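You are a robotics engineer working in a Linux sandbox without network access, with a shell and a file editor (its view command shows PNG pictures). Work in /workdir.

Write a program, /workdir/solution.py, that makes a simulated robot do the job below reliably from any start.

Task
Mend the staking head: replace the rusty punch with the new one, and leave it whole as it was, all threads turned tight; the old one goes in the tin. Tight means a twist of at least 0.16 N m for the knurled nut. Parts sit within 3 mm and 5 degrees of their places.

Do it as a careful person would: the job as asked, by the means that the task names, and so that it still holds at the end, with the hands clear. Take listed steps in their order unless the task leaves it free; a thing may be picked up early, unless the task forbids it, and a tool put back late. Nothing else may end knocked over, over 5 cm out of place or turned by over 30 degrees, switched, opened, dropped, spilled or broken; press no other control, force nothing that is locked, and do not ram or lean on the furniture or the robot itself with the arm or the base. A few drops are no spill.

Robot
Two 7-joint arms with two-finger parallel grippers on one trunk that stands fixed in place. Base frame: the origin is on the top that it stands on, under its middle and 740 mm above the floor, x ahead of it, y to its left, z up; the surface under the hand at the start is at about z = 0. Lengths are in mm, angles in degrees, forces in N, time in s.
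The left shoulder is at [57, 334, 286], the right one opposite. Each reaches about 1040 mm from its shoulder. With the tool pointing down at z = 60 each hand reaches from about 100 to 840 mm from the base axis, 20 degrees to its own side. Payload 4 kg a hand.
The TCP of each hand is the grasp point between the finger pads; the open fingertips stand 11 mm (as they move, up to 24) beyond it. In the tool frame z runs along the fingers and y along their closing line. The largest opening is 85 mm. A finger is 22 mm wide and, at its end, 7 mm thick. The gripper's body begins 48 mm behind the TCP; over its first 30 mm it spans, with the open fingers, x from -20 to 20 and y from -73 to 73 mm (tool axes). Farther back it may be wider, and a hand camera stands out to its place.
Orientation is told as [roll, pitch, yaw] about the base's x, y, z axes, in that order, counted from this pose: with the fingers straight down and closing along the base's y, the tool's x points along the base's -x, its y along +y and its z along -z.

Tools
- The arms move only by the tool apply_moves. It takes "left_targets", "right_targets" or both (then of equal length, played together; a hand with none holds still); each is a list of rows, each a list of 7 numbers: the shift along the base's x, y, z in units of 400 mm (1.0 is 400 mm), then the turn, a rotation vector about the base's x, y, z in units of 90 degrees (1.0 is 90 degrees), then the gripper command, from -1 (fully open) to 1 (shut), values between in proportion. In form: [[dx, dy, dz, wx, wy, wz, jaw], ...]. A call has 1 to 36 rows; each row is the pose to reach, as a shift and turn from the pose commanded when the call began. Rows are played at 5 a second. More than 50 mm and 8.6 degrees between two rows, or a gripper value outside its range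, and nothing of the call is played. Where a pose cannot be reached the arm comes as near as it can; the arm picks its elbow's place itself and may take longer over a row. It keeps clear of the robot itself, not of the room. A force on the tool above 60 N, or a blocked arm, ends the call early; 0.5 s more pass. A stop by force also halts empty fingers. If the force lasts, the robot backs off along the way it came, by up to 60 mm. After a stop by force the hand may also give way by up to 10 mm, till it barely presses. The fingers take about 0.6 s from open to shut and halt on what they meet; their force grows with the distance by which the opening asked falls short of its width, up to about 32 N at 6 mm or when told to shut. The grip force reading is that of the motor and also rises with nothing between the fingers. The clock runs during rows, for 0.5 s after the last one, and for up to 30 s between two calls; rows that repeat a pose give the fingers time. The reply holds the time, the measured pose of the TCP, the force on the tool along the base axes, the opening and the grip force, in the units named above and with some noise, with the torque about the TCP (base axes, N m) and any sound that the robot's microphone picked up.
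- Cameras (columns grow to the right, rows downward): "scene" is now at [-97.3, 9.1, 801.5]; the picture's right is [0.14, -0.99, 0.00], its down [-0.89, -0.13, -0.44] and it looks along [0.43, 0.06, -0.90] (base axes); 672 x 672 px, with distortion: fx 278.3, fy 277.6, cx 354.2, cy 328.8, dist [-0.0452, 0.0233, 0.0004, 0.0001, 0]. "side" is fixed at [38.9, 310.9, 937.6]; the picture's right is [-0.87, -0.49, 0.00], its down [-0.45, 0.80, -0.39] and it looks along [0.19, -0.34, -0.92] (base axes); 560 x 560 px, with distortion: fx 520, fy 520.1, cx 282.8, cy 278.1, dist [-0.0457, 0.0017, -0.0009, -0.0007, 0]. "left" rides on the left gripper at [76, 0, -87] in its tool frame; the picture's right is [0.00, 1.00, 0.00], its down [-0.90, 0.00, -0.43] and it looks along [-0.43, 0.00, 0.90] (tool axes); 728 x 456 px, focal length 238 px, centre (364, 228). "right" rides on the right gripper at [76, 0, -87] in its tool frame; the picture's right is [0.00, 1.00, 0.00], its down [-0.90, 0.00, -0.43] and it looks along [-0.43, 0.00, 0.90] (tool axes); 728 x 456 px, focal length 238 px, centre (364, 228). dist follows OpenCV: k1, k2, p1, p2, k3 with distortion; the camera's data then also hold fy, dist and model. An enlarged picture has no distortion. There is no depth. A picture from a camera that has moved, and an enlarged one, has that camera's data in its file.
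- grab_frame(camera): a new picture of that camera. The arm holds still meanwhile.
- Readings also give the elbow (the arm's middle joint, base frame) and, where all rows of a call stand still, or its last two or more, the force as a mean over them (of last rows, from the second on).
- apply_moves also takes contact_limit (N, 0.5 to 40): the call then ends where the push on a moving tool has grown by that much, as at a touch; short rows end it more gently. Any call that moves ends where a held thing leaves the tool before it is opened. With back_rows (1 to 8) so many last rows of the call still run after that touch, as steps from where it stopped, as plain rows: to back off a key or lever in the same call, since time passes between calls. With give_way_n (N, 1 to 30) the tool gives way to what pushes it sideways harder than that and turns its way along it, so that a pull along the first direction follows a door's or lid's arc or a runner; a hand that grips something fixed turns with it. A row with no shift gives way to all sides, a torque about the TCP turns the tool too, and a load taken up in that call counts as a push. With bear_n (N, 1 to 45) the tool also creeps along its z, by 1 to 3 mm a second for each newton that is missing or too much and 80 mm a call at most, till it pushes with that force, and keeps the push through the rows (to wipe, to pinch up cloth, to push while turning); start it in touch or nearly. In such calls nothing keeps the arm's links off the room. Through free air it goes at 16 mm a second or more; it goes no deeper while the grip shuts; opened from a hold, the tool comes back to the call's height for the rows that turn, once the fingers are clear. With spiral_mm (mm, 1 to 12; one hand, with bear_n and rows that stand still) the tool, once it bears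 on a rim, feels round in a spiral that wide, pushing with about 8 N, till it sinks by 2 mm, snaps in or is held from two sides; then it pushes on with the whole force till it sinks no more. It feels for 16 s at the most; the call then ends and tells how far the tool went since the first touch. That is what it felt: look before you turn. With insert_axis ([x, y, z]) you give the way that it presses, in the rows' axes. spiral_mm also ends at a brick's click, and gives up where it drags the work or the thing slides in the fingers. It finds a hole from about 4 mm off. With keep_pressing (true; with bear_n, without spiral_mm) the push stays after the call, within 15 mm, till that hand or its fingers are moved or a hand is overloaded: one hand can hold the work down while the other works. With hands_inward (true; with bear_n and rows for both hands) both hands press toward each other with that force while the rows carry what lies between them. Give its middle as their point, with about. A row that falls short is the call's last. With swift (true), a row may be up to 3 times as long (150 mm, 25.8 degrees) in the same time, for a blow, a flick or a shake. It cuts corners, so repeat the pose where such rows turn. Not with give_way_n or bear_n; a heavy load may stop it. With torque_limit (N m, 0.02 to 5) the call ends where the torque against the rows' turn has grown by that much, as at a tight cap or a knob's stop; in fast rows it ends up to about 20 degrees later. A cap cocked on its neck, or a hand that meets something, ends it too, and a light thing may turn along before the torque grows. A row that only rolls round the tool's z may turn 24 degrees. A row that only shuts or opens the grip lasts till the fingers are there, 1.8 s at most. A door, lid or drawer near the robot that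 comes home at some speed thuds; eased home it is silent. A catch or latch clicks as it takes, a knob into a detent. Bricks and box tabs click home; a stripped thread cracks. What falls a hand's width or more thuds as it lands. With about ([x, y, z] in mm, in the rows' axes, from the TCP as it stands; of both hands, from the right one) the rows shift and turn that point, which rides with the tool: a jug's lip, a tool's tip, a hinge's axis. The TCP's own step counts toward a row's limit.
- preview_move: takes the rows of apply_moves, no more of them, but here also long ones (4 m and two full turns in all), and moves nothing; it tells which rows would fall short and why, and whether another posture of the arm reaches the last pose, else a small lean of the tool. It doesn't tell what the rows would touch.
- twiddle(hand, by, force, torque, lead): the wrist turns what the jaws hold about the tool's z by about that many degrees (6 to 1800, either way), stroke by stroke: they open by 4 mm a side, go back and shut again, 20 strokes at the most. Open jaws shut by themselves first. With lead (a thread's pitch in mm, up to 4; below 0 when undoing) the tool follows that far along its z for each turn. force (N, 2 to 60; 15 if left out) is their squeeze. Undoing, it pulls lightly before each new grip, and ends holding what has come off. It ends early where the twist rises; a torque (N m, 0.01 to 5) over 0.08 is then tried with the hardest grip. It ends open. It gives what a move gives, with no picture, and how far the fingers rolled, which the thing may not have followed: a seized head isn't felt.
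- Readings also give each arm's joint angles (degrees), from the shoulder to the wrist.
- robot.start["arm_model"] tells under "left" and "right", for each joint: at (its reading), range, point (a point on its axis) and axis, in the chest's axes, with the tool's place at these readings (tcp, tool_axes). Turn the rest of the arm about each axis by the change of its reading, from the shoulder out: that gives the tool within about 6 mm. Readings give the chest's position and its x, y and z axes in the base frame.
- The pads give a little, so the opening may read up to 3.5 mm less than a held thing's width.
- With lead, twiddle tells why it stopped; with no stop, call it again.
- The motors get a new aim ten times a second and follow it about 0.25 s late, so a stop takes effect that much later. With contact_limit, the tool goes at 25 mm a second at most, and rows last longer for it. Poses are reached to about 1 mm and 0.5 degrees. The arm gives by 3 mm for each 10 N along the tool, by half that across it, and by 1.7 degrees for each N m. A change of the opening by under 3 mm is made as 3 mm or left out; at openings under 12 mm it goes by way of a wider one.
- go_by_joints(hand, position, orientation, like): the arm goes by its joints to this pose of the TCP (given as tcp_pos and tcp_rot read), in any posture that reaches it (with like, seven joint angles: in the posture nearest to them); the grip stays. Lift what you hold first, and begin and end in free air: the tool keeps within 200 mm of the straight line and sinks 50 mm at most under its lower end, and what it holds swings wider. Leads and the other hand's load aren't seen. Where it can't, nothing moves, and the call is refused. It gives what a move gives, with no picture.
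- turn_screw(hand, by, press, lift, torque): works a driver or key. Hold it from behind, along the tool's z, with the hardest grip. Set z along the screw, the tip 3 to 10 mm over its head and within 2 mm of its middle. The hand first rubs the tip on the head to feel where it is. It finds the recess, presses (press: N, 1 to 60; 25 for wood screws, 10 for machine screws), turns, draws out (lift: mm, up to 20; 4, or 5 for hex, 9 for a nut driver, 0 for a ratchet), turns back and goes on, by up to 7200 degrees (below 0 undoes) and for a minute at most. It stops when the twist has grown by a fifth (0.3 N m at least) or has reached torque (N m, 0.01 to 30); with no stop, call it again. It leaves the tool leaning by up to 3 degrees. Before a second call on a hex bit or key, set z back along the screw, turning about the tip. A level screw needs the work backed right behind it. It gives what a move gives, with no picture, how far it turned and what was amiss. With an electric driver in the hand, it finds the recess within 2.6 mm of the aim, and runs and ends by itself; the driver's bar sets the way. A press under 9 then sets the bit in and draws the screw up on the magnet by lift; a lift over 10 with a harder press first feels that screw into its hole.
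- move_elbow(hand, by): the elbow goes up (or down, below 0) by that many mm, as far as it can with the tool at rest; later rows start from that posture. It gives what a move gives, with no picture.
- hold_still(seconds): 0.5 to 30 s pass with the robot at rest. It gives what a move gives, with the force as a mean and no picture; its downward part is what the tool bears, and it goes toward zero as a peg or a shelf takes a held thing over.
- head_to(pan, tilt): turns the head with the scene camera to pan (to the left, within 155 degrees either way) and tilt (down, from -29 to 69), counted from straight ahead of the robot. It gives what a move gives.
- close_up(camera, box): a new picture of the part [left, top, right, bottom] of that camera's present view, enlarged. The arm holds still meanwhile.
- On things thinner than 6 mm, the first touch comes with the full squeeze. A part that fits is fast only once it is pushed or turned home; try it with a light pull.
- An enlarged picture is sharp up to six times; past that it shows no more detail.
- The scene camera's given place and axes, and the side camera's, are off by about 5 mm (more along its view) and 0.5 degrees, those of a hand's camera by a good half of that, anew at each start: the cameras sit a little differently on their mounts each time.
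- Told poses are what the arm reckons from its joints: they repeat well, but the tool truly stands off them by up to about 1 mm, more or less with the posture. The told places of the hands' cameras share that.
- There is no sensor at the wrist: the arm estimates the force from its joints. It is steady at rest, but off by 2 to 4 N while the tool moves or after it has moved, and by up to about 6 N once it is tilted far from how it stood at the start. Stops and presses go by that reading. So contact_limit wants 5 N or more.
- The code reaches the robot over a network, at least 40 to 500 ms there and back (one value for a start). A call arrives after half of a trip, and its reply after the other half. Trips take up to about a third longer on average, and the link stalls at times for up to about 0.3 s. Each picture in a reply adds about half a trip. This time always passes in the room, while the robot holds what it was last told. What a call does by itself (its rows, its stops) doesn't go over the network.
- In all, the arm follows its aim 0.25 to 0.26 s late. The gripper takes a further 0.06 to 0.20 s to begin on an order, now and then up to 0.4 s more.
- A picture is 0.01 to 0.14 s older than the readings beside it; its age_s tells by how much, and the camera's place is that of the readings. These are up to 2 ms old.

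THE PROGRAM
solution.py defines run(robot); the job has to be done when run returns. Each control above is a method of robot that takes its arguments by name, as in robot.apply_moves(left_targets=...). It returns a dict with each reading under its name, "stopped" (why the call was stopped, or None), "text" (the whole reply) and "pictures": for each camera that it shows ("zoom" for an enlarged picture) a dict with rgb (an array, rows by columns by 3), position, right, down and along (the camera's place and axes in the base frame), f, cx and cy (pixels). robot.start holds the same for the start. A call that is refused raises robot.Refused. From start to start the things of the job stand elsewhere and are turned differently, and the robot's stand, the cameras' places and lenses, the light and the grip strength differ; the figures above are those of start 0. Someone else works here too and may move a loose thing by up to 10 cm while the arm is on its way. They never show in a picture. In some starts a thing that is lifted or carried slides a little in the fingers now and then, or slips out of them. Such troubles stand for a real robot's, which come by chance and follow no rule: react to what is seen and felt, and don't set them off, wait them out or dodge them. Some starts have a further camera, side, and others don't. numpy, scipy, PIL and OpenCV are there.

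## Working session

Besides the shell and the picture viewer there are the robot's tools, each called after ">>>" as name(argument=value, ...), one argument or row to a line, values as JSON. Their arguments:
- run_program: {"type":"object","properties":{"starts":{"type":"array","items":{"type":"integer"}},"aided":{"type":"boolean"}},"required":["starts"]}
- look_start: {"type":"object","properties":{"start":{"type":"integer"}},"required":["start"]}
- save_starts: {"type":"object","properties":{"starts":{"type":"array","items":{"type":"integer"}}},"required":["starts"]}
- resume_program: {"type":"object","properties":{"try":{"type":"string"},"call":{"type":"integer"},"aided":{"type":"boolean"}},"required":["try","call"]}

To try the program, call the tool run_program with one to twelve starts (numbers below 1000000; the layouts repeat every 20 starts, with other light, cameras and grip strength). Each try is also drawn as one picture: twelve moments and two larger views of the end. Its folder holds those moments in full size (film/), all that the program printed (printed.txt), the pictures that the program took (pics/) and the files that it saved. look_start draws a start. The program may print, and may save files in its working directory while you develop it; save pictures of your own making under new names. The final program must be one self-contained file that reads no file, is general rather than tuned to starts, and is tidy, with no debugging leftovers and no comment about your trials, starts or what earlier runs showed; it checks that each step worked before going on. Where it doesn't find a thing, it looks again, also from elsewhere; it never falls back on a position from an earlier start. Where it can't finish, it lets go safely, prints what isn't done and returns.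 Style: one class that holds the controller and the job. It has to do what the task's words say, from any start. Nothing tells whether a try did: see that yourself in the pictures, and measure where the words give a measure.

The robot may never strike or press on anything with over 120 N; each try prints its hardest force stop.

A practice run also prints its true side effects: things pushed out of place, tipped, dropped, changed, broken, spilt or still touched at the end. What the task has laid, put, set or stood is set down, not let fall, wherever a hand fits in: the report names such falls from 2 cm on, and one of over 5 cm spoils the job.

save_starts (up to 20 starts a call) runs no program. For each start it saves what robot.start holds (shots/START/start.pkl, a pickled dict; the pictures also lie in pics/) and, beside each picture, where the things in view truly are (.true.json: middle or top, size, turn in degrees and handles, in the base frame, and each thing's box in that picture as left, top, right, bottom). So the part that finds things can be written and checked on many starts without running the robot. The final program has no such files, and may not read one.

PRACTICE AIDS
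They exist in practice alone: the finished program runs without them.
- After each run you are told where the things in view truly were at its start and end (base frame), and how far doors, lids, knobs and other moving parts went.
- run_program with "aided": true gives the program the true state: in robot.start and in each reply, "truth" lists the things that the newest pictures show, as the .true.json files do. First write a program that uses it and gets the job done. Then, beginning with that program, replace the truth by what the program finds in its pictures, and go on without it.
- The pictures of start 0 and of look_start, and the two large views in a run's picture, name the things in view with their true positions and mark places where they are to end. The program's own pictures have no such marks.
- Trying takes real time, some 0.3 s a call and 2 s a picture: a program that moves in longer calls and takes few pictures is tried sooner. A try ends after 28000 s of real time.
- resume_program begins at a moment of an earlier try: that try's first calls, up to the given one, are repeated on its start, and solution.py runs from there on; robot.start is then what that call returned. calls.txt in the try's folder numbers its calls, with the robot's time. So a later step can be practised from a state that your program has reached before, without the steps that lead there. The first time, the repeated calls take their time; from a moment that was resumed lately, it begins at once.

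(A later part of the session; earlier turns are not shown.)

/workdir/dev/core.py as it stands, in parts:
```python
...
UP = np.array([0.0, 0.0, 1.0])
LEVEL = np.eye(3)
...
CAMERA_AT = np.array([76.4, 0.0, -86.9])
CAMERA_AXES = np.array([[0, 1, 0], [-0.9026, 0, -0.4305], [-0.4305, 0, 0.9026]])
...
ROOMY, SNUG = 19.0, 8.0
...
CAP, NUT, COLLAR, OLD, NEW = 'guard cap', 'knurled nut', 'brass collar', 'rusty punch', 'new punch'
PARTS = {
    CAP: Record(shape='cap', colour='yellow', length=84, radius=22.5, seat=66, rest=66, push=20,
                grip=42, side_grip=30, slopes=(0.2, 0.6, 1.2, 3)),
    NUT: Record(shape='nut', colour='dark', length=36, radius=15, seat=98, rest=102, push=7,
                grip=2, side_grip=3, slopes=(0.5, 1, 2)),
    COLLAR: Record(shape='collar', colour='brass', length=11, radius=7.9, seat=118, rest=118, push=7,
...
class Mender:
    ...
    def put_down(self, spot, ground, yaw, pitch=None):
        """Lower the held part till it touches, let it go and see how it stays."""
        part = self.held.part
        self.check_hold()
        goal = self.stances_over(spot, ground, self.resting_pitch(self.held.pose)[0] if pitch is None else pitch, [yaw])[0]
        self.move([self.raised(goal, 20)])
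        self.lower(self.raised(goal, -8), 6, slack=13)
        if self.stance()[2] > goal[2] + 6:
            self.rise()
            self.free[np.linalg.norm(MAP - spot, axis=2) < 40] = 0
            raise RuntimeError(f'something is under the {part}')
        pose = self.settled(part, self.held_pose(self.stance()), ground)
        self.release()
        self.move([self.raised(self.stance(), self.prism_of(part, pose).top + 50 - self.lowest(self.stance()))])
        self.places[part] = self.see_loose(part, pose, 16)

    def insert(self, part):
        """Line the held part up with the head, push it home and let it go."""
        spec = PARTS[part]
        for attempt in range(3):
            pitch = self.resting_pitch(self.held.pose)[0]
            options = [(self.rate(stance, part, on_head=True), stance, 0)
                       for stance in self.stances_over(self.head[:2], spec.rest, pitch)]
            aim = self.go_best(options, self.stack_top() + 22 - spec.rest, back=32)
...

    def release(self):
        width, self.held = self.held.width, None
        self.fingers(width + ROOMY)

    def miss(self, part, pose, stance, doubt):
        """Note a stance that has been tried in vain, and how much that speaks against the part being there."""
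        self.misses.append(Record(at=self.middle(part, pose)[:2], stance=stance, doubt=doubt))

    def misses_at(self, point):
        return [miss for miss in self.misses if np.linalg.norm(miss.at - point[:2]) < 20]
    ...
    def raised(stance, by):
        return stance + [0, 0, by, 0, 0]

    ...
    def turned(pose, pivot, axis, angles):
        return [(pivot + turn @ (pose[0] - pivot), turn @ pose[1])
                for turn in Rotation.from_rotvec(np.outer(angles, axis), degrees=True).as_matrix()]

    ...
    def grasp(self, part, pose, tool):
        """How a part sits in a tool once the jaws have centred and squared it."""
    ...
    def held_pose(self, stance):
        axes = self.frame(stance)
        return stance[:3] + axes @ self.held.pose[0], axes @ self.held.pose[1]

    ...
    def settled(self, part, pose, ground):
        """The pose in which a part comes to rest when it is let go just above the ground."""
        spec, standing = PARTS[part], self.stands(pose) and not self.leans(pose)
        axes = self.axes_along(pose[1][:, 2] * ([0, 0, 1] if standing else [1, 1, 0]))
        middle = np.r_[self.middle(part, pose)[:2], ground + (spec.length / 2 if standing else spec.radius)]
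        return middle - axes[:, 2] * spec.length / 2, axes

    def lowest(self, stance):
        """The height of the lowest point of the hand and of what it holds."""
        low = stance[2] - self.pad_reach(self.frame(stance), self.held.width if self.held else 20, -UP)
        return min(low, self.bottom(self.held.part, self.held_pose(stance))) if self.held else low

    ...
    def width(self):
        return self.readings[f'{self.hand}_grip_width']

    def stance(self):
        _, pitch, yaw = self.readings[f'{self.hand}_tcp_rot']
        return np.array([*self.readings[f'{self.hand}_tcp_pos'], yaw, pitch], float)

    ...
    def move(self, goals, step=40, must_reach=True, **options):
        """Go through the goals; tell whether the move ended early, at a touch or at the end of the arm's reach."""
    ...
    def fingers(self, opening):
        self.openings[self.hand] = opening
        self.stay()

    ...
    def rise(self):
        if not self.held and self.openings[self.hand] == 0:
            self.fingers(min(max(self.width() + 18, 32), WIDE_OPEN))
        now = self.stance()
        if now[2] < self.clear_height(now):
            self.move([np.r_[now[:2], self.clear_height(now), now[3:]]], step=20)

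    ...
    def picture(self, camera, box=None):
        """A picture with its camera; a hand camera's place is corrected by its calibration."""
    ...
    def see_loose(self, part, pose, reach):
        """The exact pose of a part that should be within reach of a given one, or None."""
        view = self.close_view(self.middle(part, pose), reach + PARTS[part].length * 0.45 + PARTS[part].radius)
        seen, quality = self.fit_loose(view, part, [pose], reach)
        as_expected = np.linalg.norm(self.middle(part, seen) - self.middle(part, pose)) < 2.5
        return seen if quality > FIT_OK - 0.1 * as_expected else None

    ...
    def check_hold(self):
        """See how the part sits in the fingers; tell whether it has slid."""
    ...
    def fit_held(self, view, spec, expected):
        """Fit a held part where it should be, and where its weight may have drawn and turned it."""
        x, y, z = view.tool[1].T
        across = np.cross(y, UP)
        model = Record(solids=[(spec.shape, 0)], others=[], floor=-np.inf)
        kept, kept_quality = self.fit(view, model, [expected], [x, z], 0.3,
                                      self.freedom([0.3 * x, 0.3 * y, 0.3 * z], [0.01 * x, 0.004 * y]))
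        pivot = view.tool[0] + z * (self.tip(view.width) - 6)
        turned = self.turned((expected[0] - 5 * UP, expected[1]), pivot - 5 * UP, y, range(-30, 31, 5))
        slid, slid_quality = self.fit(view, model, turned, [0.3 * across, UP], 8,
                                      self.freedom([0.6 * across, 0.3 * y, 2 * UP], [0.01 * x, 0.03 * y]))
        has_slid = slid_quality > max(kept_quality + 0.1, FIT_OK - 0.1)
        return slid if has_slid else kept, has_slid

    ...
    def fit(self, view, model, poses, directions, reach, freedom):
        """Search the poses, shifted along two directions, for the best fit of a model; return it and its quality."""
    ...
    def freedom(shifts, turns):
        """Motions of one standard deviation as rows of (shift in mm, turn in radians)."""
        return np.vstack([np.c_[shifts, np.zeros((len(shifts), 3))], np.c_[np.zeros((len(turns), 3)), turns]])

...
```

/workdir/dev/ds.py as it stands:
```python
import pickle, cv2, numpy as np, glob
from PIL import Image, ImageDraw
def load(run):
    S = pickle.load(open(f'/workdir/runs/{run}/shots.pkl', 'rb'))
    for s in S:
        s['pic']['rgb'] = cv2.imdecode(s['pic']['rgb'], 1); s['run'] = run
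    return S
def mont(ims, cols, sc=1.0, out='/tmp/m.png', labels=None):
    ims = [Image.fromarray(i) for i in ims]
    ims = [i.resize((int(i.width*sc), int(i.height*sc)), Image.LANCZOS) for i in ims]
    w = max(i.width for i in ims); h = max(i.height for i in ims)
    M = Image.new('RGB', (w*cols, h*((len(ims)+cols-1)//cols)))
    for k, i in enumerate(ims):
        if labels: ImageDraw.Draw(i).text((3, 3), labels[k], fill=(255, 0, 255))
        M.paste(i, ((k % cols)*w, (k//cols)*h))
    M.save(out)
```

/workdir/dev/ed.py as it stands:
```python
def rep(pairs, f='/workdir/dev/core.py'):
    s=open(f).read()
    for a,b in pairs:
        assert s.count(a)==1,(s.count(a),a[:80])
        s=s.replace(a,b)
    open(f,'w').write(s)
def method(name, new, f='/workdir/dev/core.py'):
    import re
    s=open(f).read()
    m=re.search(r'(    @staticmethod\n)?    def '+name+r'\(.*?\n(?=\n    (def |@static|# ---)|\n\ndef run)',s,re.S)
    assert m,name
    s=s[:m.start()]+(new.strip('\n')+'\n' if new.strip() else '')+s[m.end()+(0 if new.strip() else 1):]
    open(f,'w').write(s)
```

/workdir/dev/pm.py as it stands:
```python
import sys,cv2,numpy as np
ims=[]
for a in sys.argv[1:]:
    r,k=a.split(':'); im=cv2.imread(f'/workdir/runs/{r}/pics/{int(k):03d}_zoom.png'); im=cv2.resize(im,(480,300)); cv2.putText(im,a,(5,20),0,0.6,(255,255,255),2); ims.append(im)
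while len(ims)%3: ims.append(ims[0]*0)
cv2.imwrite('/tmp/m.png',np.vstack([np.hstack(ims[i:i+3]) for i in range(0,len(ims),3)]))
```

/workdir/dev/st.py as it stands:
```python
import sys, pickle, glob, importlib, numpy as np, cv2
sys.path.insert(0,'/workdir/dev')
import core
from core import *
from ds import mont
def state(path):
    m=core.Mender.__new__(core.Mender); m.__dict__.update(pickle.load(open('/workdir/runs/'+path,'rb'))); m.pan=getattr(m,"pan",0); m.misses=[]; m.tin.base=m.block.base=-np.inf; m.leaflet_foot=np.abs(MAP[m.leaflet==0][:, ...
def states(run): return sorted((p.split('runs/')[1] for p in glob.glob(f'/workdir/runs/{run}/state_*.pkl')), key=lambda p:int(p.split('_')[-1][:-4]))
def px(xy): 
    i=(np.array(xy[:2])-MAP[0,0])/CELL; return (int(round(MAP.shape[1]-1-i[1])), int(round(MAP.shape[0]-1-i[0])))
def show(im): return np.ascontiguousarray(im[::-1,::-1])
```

```bash
cd /workdir/dev; python3 - <<'E'
from ed import *
method('release','''
    def release(self):
        """Open the fingers; the thin cap can cling to a pad, so they first wipe down along it."""
        grasp, self.held = self.held, None
        if grasp.part == CAP:
            self.fingers(grasp.width + 5)
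            self.move([self.raised(self.stance(), -9)], step=2, contact_limit=8)
        self.fingers(grasp.width + ROOMY)
''')
rep([("""        if self.stance()[2] > goal[2] + 6:
            self.rise()
""","""        if self.stance()[2] > goal[2] + 6 and (not self.check_hold() or self.lowest(self.stance()) > ground + 6):
            self.rise()
"""),
("""        part = self.held.part
        self.check_hold()
        goal""","""        part = self.held.part
        self.check_hold()
        goal"""),
("""        pose = self.settled(part, self.held_pose(self.stance()), ground)
        self.release()
""","""        grasp, pose = self.held, self.settled(part, self.held_pose(self.stance()), ground)
        self.release()
"""),
("""        self.places[part] = self.see_loose(part, pose, 16)

""","""        self.places[part] = self.see_loose(part, pose, 16)
        if self.places[part] is None:
            self.fingers(0)
            if self.width() > 3:
                self.held = grasp
                raise RuntimeError(f'the {part} clings to a finger')
            self.fingers(grasp.width + ROOMY)

"""),
("""        turned = self.turned((expected[0] - 5 * UP, expected[1]), pivot - 5 * UP, y, range(-30, 31, 5))
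""","""        turned = [pose for drop in range(5, 6 + spec.length // 4, 16)
                  for pose in self.turned((expected[0] - drop * UP, expected[1]), pivot - 5 * UP, y, range(-30, 31, 5))]
""")])
E
cat > t21.py <<'E'
from st import *
import json
m=state('035_start127/state_24.pkl'); R='/workdir/runs/040_start1027/pics/'
m.mounts={'right':(CAMERA_AT,CAMERA_AXES)}; m.hand='right'; m.width=lambda:44
def view(k):
    d=json.load(open(R+f'{k:03d}_zoom.json')); d['rgb']=cv2.imread(R+f'{k:03d}_zoom.png')[...,::-1]
    m.call=lambda *a,**k:{'pictures':{'zoom':d}}
    return m.picture('right',[0,0,1,1])
v=view(102); o,a=v.tool
exp=(o-UP*63.5,LEVEL)
model=Record(solids=[('cap',0)],others=[],floor=-np.inf)
p,q=m.fit(v,model,[exp],LEVEL,5,m.freedom(3*LEVEL,0.02*LEVEL[:2])); print(p[0]-o,q)
rel=((p[0]-o)@a,a.T@p[1])
for k in (102,46,55):
    v=view(k); o,a=v.tool; e=(o+a@rel[0],a@rel[1]); p,s=m.fit_held(v,PARTS[CAP],e); print(k,np.round(p[0]-e[0],1),s)
E
python3 t21.py; sed -n 150,365p ../runs/040_start1033/calls.txt | awk '{printf "%s:%s ", $1,substr($4,1,1)}' | fold -w 3000
```

```text
[ -0.65485306  -3.54416012 -64.69743023] 0.8485689
102 [0. 0. 0.] False
46 [-0.3 -0.1  1.1] False
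55 [ -0.1   0.1 -19.1] True
150:a 151:c 152:a 153:a 154:p 155:a 156:a 157:c 158:p 159:a 160:a 161:c 162:a 163:a 164:c 165:a 166:a 167:p 168:a 169:a 170:c 171:c 172:a 173:c 174:a 175:a 176:p 177:a 178:a 179:c 180:p 181:a 182:a 183:c 184:a 185:a 186:c 187:a 188:a 189:p 190:a 191:a 192:c 193:c 194:a 195:c 196:a 197:a 198:a 199:t 200:t 201:t 202:a 203:p 204:a 205:a 206:c 207:p 208:a 209:c 210:p 211:a 212:a 213:c 214:p 215:a 216:a 217:c 218:p 219:a 220:a 221:c 222:p 223:a 224:a 225:a 226:a 227:a 228:p 229:a 230:a 231:c 232:p 233:a 234:p 235:p 236:p 237:p 238:p 239:p 240:p 241:p 242:p 243:p 244:p 245:p 246:p 247:p 248:p 249:p 250:p 251:p 252:a 253:a 254:a 255:a 256:a 257:p 258:a 259:a 260:c 261:p 262:p 263:p 264:p 265:p 266:p 267:p 268:p 269:p 270:a 271:p 272:p 273:p 274:p 275:p 276:p 277:p 278:p 279:p 280:p 281:p 282:a 283:a 284:a 285:a 286:a 287:a 288:p 289:a 290:a 291:c 292:p 293:p 294:p 295:p 296:p 297:p 298:p 299:p 300:p 301:p 302:p 303:a 304:a 305:c 306:a 307:a 308:c 309:a 310:a 311:p 312:a 313:a 314:c 315:a 316:a 317:a 318:a 319:c 320:p 321:a 322:a 323:c 324:a 325:a 326:c 327:a 328:a 329:p 330:p 331:p 332:a 333:a 334:c 335:a 336:a 337:a 338:a 339:c 340:p 341:a 342:a 343:c 344:a 345:a 346:c 347:a 348:a 349:p 350:a 351:a 352:c 353:c 354:a 355:c 356:a 357:a 358:a 359:p 360:a 361:a 362:c 363:p 364:a 365:g 
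```

View /workdir/runs/040_start1033/film.png

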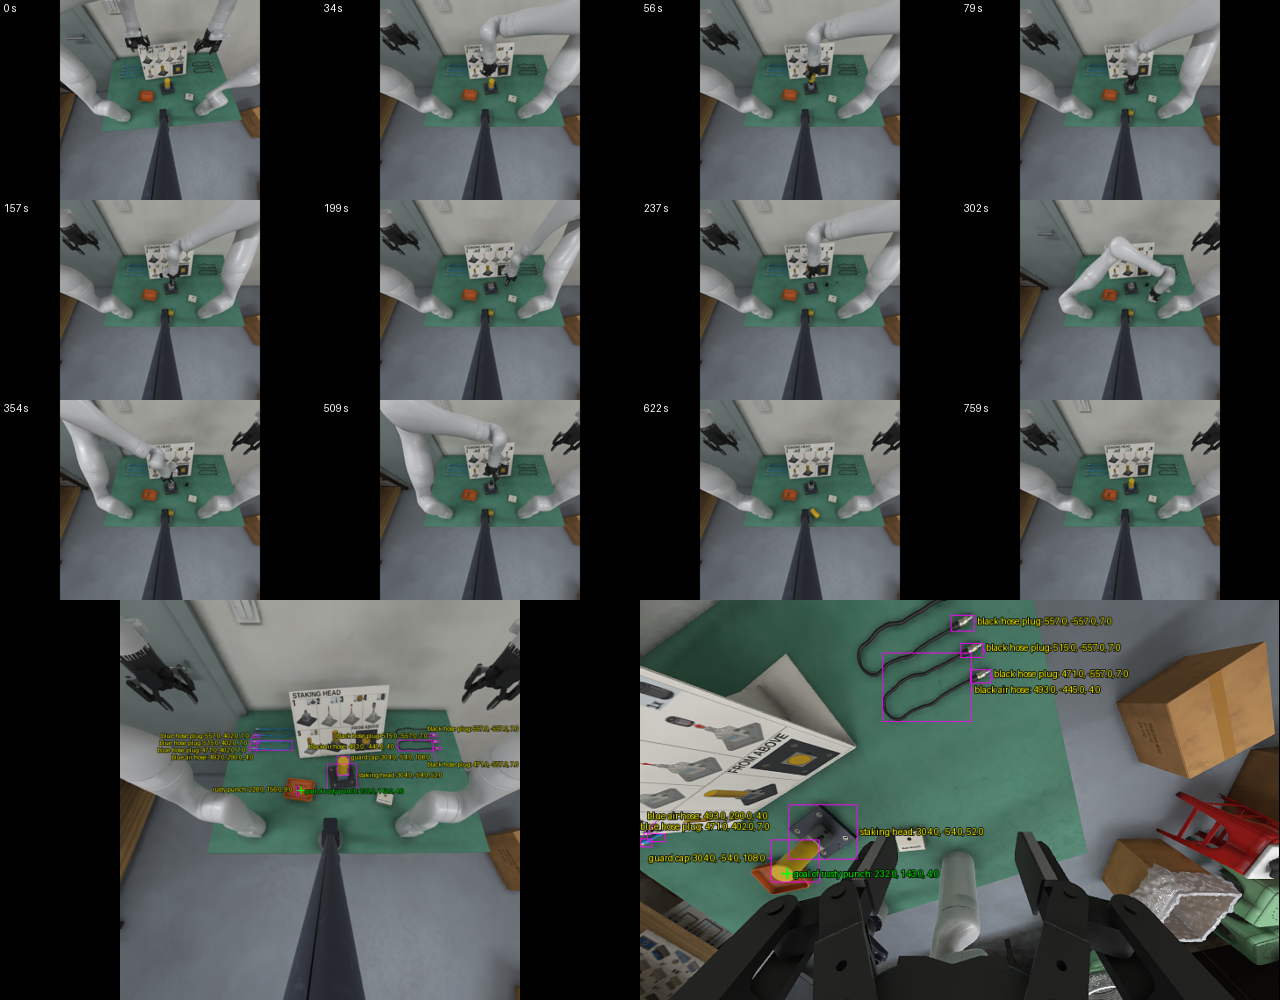

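```bash
cd /workdir; R=040_start1033; sed -n 26,56p runs/$R/calls.txt | awk '{printf "%s:%s:%s ", $1,$2,substr($4,1,7)}'; ls runs/$R/pics | grep zoom.png | head -12 | tr '\n' ' '; python3 dev/pm.py $(ls runs/$R/pics | grep zoom.png | sed -n 6,11p | cut -c1-3 | sed "s/^/$R:/")
```

```text
26:38.5:close_u 27:39.5:preview 28:40.9:apply_m 29:42.3:apply_m 30:42.4:close_u 31:43.8:apply_m 32:49.2:apply_m 33:51.4:apply_m 34:56.3:apply_m 35:56.8:preview 36:58.9:apply_m 37:60.7:apply_m 38:60.9:close_u 39:62.2:apply_m 40:65.4:apply_m 41:66.9:apply_m 42:68.1:apply_m 43:68.3:close_u 44:68.8:preview 45:70.9:apply_m 46:72.2:apply_m 47:72.4:close_u 48:73.8:apply_m 49:78.9:apply_m 50:139.3:twiddle 51:140.3:apply_m 52:145.4:apply_m 53:148.0:apply_m 54:149.3:apply_m 55:153.5:apply_m 56:155.1:apply_m 015_zoom.png 021_zoom.png 023_zoom.png 026_zoom.png 030_zoom.png 035_zoom.png 045_zoom.png 052_zoom.png 056_zoom.png 094_zoom.png 099_zoom.png 104_zoom.png 
```

View /tmp/m.png

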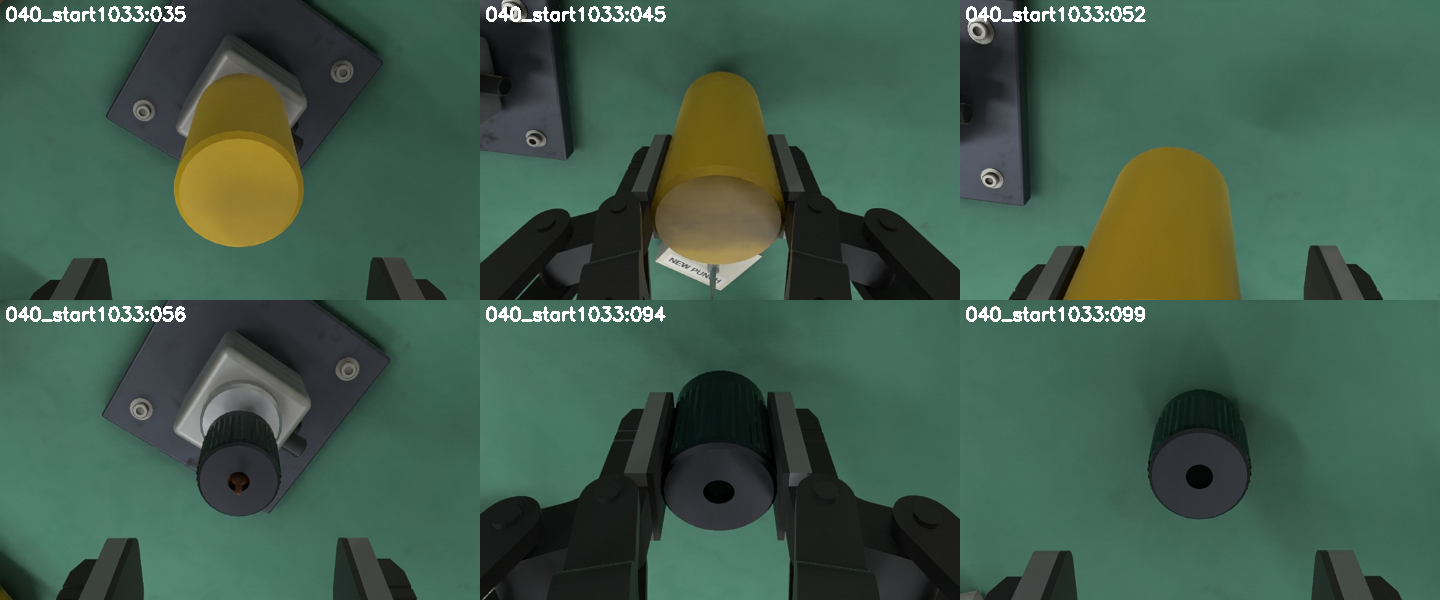

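```bash
cd /workdir; python3 - <<'E'
import glob,cv2,json,numpy as np,os
res=[]
for d in sorted(glob.glob('runs/0[234]*_start*')):
    if int(d[5:8])<19 or int(d[5:8])>40: continue
    ps=sorted(glob.glob(d+'/pics/*_zoom.png'))[:14]
    prev=None
    for p in ps:
        j=json.load(open(p[:-3]+'json'))
        if prev and 420<prev['f']<450 and prev['position'][2]<200 and j['position'][2]>prev['position'][2]+40 and j['f']>600:
            h=cv2.cvtColor(cv2.imread(p),cv2.COLOR_BGR2HSV); y=(h[...,0]>17)&(h[...,0]<32)&(h[...,1]>115)
            res.append((d[5:],round(float(y[-10:].mean()),2))); break
        prev=j
print(len(res),[r for r in res if r[1]>0.05])
E
```

```text
94 [('040_start1033', 0.38)]
```

```bash
cd /workdir; cat > solution.py <<'E'
import numpy as np
def run(robot):
    def go(dz=0, w=64, n=2, tag='', pic=True, **kw):
        j = 1 - 2 * w / 85
        r = robot.apply_moves(right_targets=[[*(np.array([0, 0, dz / 400, 0, 0, 0]) * (i + 1) / n), j] for i in range(n)], **kw)
        t = [(x['centre'], x['yaw'], x['tilt']) for x in robot.grab_frame(camera='right').get('truth', []) if x['name'] == 'guard cap' and 'centre' in x] if pic else []
        print(tag, r['right_tcp_pos'], 'w', r['right_grip_width'], 'F', r['right_contact_force'], (r['stopped'] or '')[:20], t[:1])
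        return r
    s = robot.start; print(s['right_tcp_pos'], s['right_grip_width'], s['right_grasp_force'])
    go(w=50, tag='open50')
    go(dz=-9, w=50, n=5, tag='wipe', contact_limit=8)
    go(w=64, tag='open64')
    go(dz=79, tag='up')
E
```

```text
(no output)
```

>>> resume_program(
  try="040_start1033",
  call=40,
  aided=true,
)

```text
start 1033: the program ran to its end; ended at 72 s after 8 calls; force stops 0; side effects: none; picture: runs/044_start1033/film.png
truly, at the start (base frame, mm): staking head middle [304.0, -54.0, 52.0], turned -79.0 degrees; new punch middle [201.0, -253.0, 30.0], turned -107.0 degrees; guard cap middle [304.0, -54.0, 108.0], turned -79.0 degrees; tin top [232.0, 143.0, 4.0], turned -99.0 degrees; staking head leaflet middle [529.0, -45.0, 133.0], turned -84.0 degrees; blue air hose middle [493.0, 290.0, 4.0]; punch block middle [194.0, -251.0, 8.0], turned -107.0 degrees; tin middle [232.0, 143.0, 13.0], turned -99.0 degrees; black air hose middle [493.0, -445.0, 4.0]; blue hose plug middle [471.0, 402.0, 7.0], turned 180.0 degrees; blue hose plug middle [515.0, 402.0, 7.0], turned -180.0 degrees; blue hose plug middle [557.0, 402.0, 7.0], turned -180.0 degrees
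truly, at the end (base frame, mm): staking head middle [304.0, -54.0, 52.0], turned -79.0 degrees; new punch middle [201.0, -253.0, 30.0], turned -107.0 degrees; knurled nut middle [304.0, -54.0, 115.0], turned -79.0 degrees; guard cap middle [339.0, -207.0, 42.0], turned -100.0 degrees; tin top [232.0, 143.0, 4.0], turned -99.0 degrees; punch block middle [194.0, -251.0, 8.0], turned -107.0 degrees; staking head leaflet middle [529.0, -45.0, 133.0], turned -84.0 degrees; black air hose middle [493.0, -445.0, 4.0]; blue hose plug middle [471.0, 402.0, 7.0], turned 180.0 degrees; tin middle [232.0, 143.0, 13.0], turned -99.0 degrees; black hose plug middle [471.0, -557.0, 7.0], turned 0.0 degrees; blue hose plug middle [515.0, 402.0, 7.0], turned -180.0 degrees; black hose plug middle [515.0, -557.0, 7.0], turned 0.0 degrees; blue hose plug middle [557.0, 402.0, 7.0], turned -180.0 degrees; black hose plug middle [557.0, -557.0, 7.0], turned 0.0 degrees; blue air hose middle [493.0, 290.0, 4.0]
[339.7, -210.3, 65.6] 43.5 30.7
open50 [339.7, -210.3, 65.4] w 50.4 F [-1.2, -0.6, 1.1]  [([339.0, -207.0, 43.0], -100.0, 0)]
wipe [339.2, -210.3, 56.7] w 50.4 F [-0.1, 2.4, 2.2]  [([339.0, -207.0, 42.0], -100.0, 0)]
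open64 [339.3, -210.3, 56.8] w 64.4 F [-0.2, 2.4, 2.2]  [([339.0, -207.0, 42.0], -100.0, 0)]
up [338.9, -210.7, 135.8] w 64.4 F [-1.1, 0.0, -0.9]  [([339.0, -207.0, 42.0], -100.0, 0)]
```

>>> resume_program(
  try="040_start1027",
  call=86,
  aided=true,
)

```text
start 1027: the program ran to its end; ended at 143 s after 8 calls; force stops 0; side effects: none; picture: runs/045_start1027/film.png
truly, at the start (base frame, mm): staking head middle [178.0, 57.0, 52.0], turned -63.0 degrees; new punch middle [178.0, -175.0, 30.0], turned -75.0 degrees; guard cap middle [178.0, 57.0, 108.0], turned -63.0 degrees; tin top [236.0, 232.0, 4.0], turned -74.0 degrees; staking head leaflet middle [532.0, -9.0, 133.0], turned -73.0 degrees; tin middle [236.0, 232.0, 13.0], turned -74.0 degrees; blue air hose middle [493.0, 391.0, 4.0]; punch block middle [170.0, -177.0, 8.0], turned -75.0 degrees; blue hose plug middle [471.0, 502.0, 7.0], turned 180.0 degrees
truly, at the end (base frame, mm): staking head middle [178.0, 57.0, 52.0], turned -63.0 degrees; new punch middle [178.0, -175.0, 30.0], turned -75.0 degrees; brass collar middle [178.0, 57.0, 124.0], turned -63.0 degrees; knurled nut middle [178.0, 57.0, 115.0], turned -63.0 degrees; guard cap middle [224.0, -72.0, 42.0], turned -91.0 degrees; rusty punch middle [178.0, 57.0, 118.0], turned -63.0 degrees; tin top [236.0, 232.0, 4.0], turned -74.0 degrees; punch block middle [170.0, -177.0, 8.0], turned -75.0 degrees; staking head leaflet middle [532.0, -9.0, 133.0], turned -73.0 degrees; tin middle [236.0, 232.0, 13.0], turned -74.0 degrees; blue hose plug middle [471.0, 502.0, 7.0], turned 180.0 degrees; blue hose plug middle [515.0, 502.0, 7.0], turned -180.0 degrees; blue air hose middle [493.0, 391.0,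 4.0]; black air hose middle [493.0, -345.0, 4.0]; blue hose plug middle [557.0, 502.0, 7.0], turned -180.0 degrees
[220.1, -70.7, 65.1] 43.2 33.7
open50 [220.3, -70.2, 64.9] w 50.4 F [1.7, -0.4, -0.4]  [([224.0, -72.0, 43.0], -90.0, 1)]
wipe [220.4, -69.8, 56.2] w 50.4 F [1.7, -0.8, 1.1]  [([224.0, -72.0, 42.0], -91.0, 0)]
open64 [220.3, -69.8, 55.9] w 64.3 F [1.6, -0.6, -0.1]  [([224.0, -72.0, 42.0], -91.0, 0)]
up [220.0, -69.9, 135.6] w 64.3 F [2.9, 0.0, -1.0]  [([224.0, -72.0, 42.0], -91.0, 0)]
```

```bash
cd /workdir; diff dev/core_040.py dev/core.py; awk 'length>130{print FILENAME": "FNR": "length}' dev/core.py; ls runs | tail -4
```

```text
400c400
<         if self.stance()[2] > goal[2] + 6:
---
>         if self.stance()[2] > goal[2] + 6 and (not self.check_hold() or self.lowest(self.stance()) > ground + 6):
404c404
<         pose = self.settled(part, self.held_pose(self.stance()), ground)
---
>         grasp, pose = self.held, self.settled(part, self.held_pose(self.stance()), ground)
407a408,413
>         if self.places[part] is None:
>             self.fingers(0)
>             if self.width() > 3:
>                 self.held = grasp
>                 raise RuntimeError(f'the {part} clings to a finger')
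>             self.fingers(grasp.width + ROOMY)
477,478c483,488
<         width, self.held = self.held.width, None
<         self.fingers(width + ROOMY)
---
>         """Open the fingers; the thin cap can cling to a pad, so they first wipe down along it."""
>         grasp, self.held = self.held, None
>         if grasp.part == CAP:
>             self.fingers(grasp.width + 5)
>             self.move([self.raised(self.stance(), -9)], step=2, contact_limit=8)
>         self.fingers(grasp.width + ROOMY)
1374c1384,1385
<         turned = self.turned((expected[0] - 5 * UP, expected[1]), pivot - 5 * UP, y, range(-30, 31, 5))
---
>         turned = [pose for drop in range(5, 6 + spec.length // 4, 16)
>                   for pose in self.turned((expected[0] - drop * UP, expected[1]), pivot - 5 * UP, y, range(-30, 31, 5))]
042_start1027
043_start1027
044_start1033
045_start1027
```

```bash
cd /workdir && cp dev/core.py solution.py && python -c "import ast;ast.parse(open('solution.py').read())" && wc -l solution.py && ls
```

```text
1604 solution.py
dev
pics
runs
shots
solution.py
start0
```

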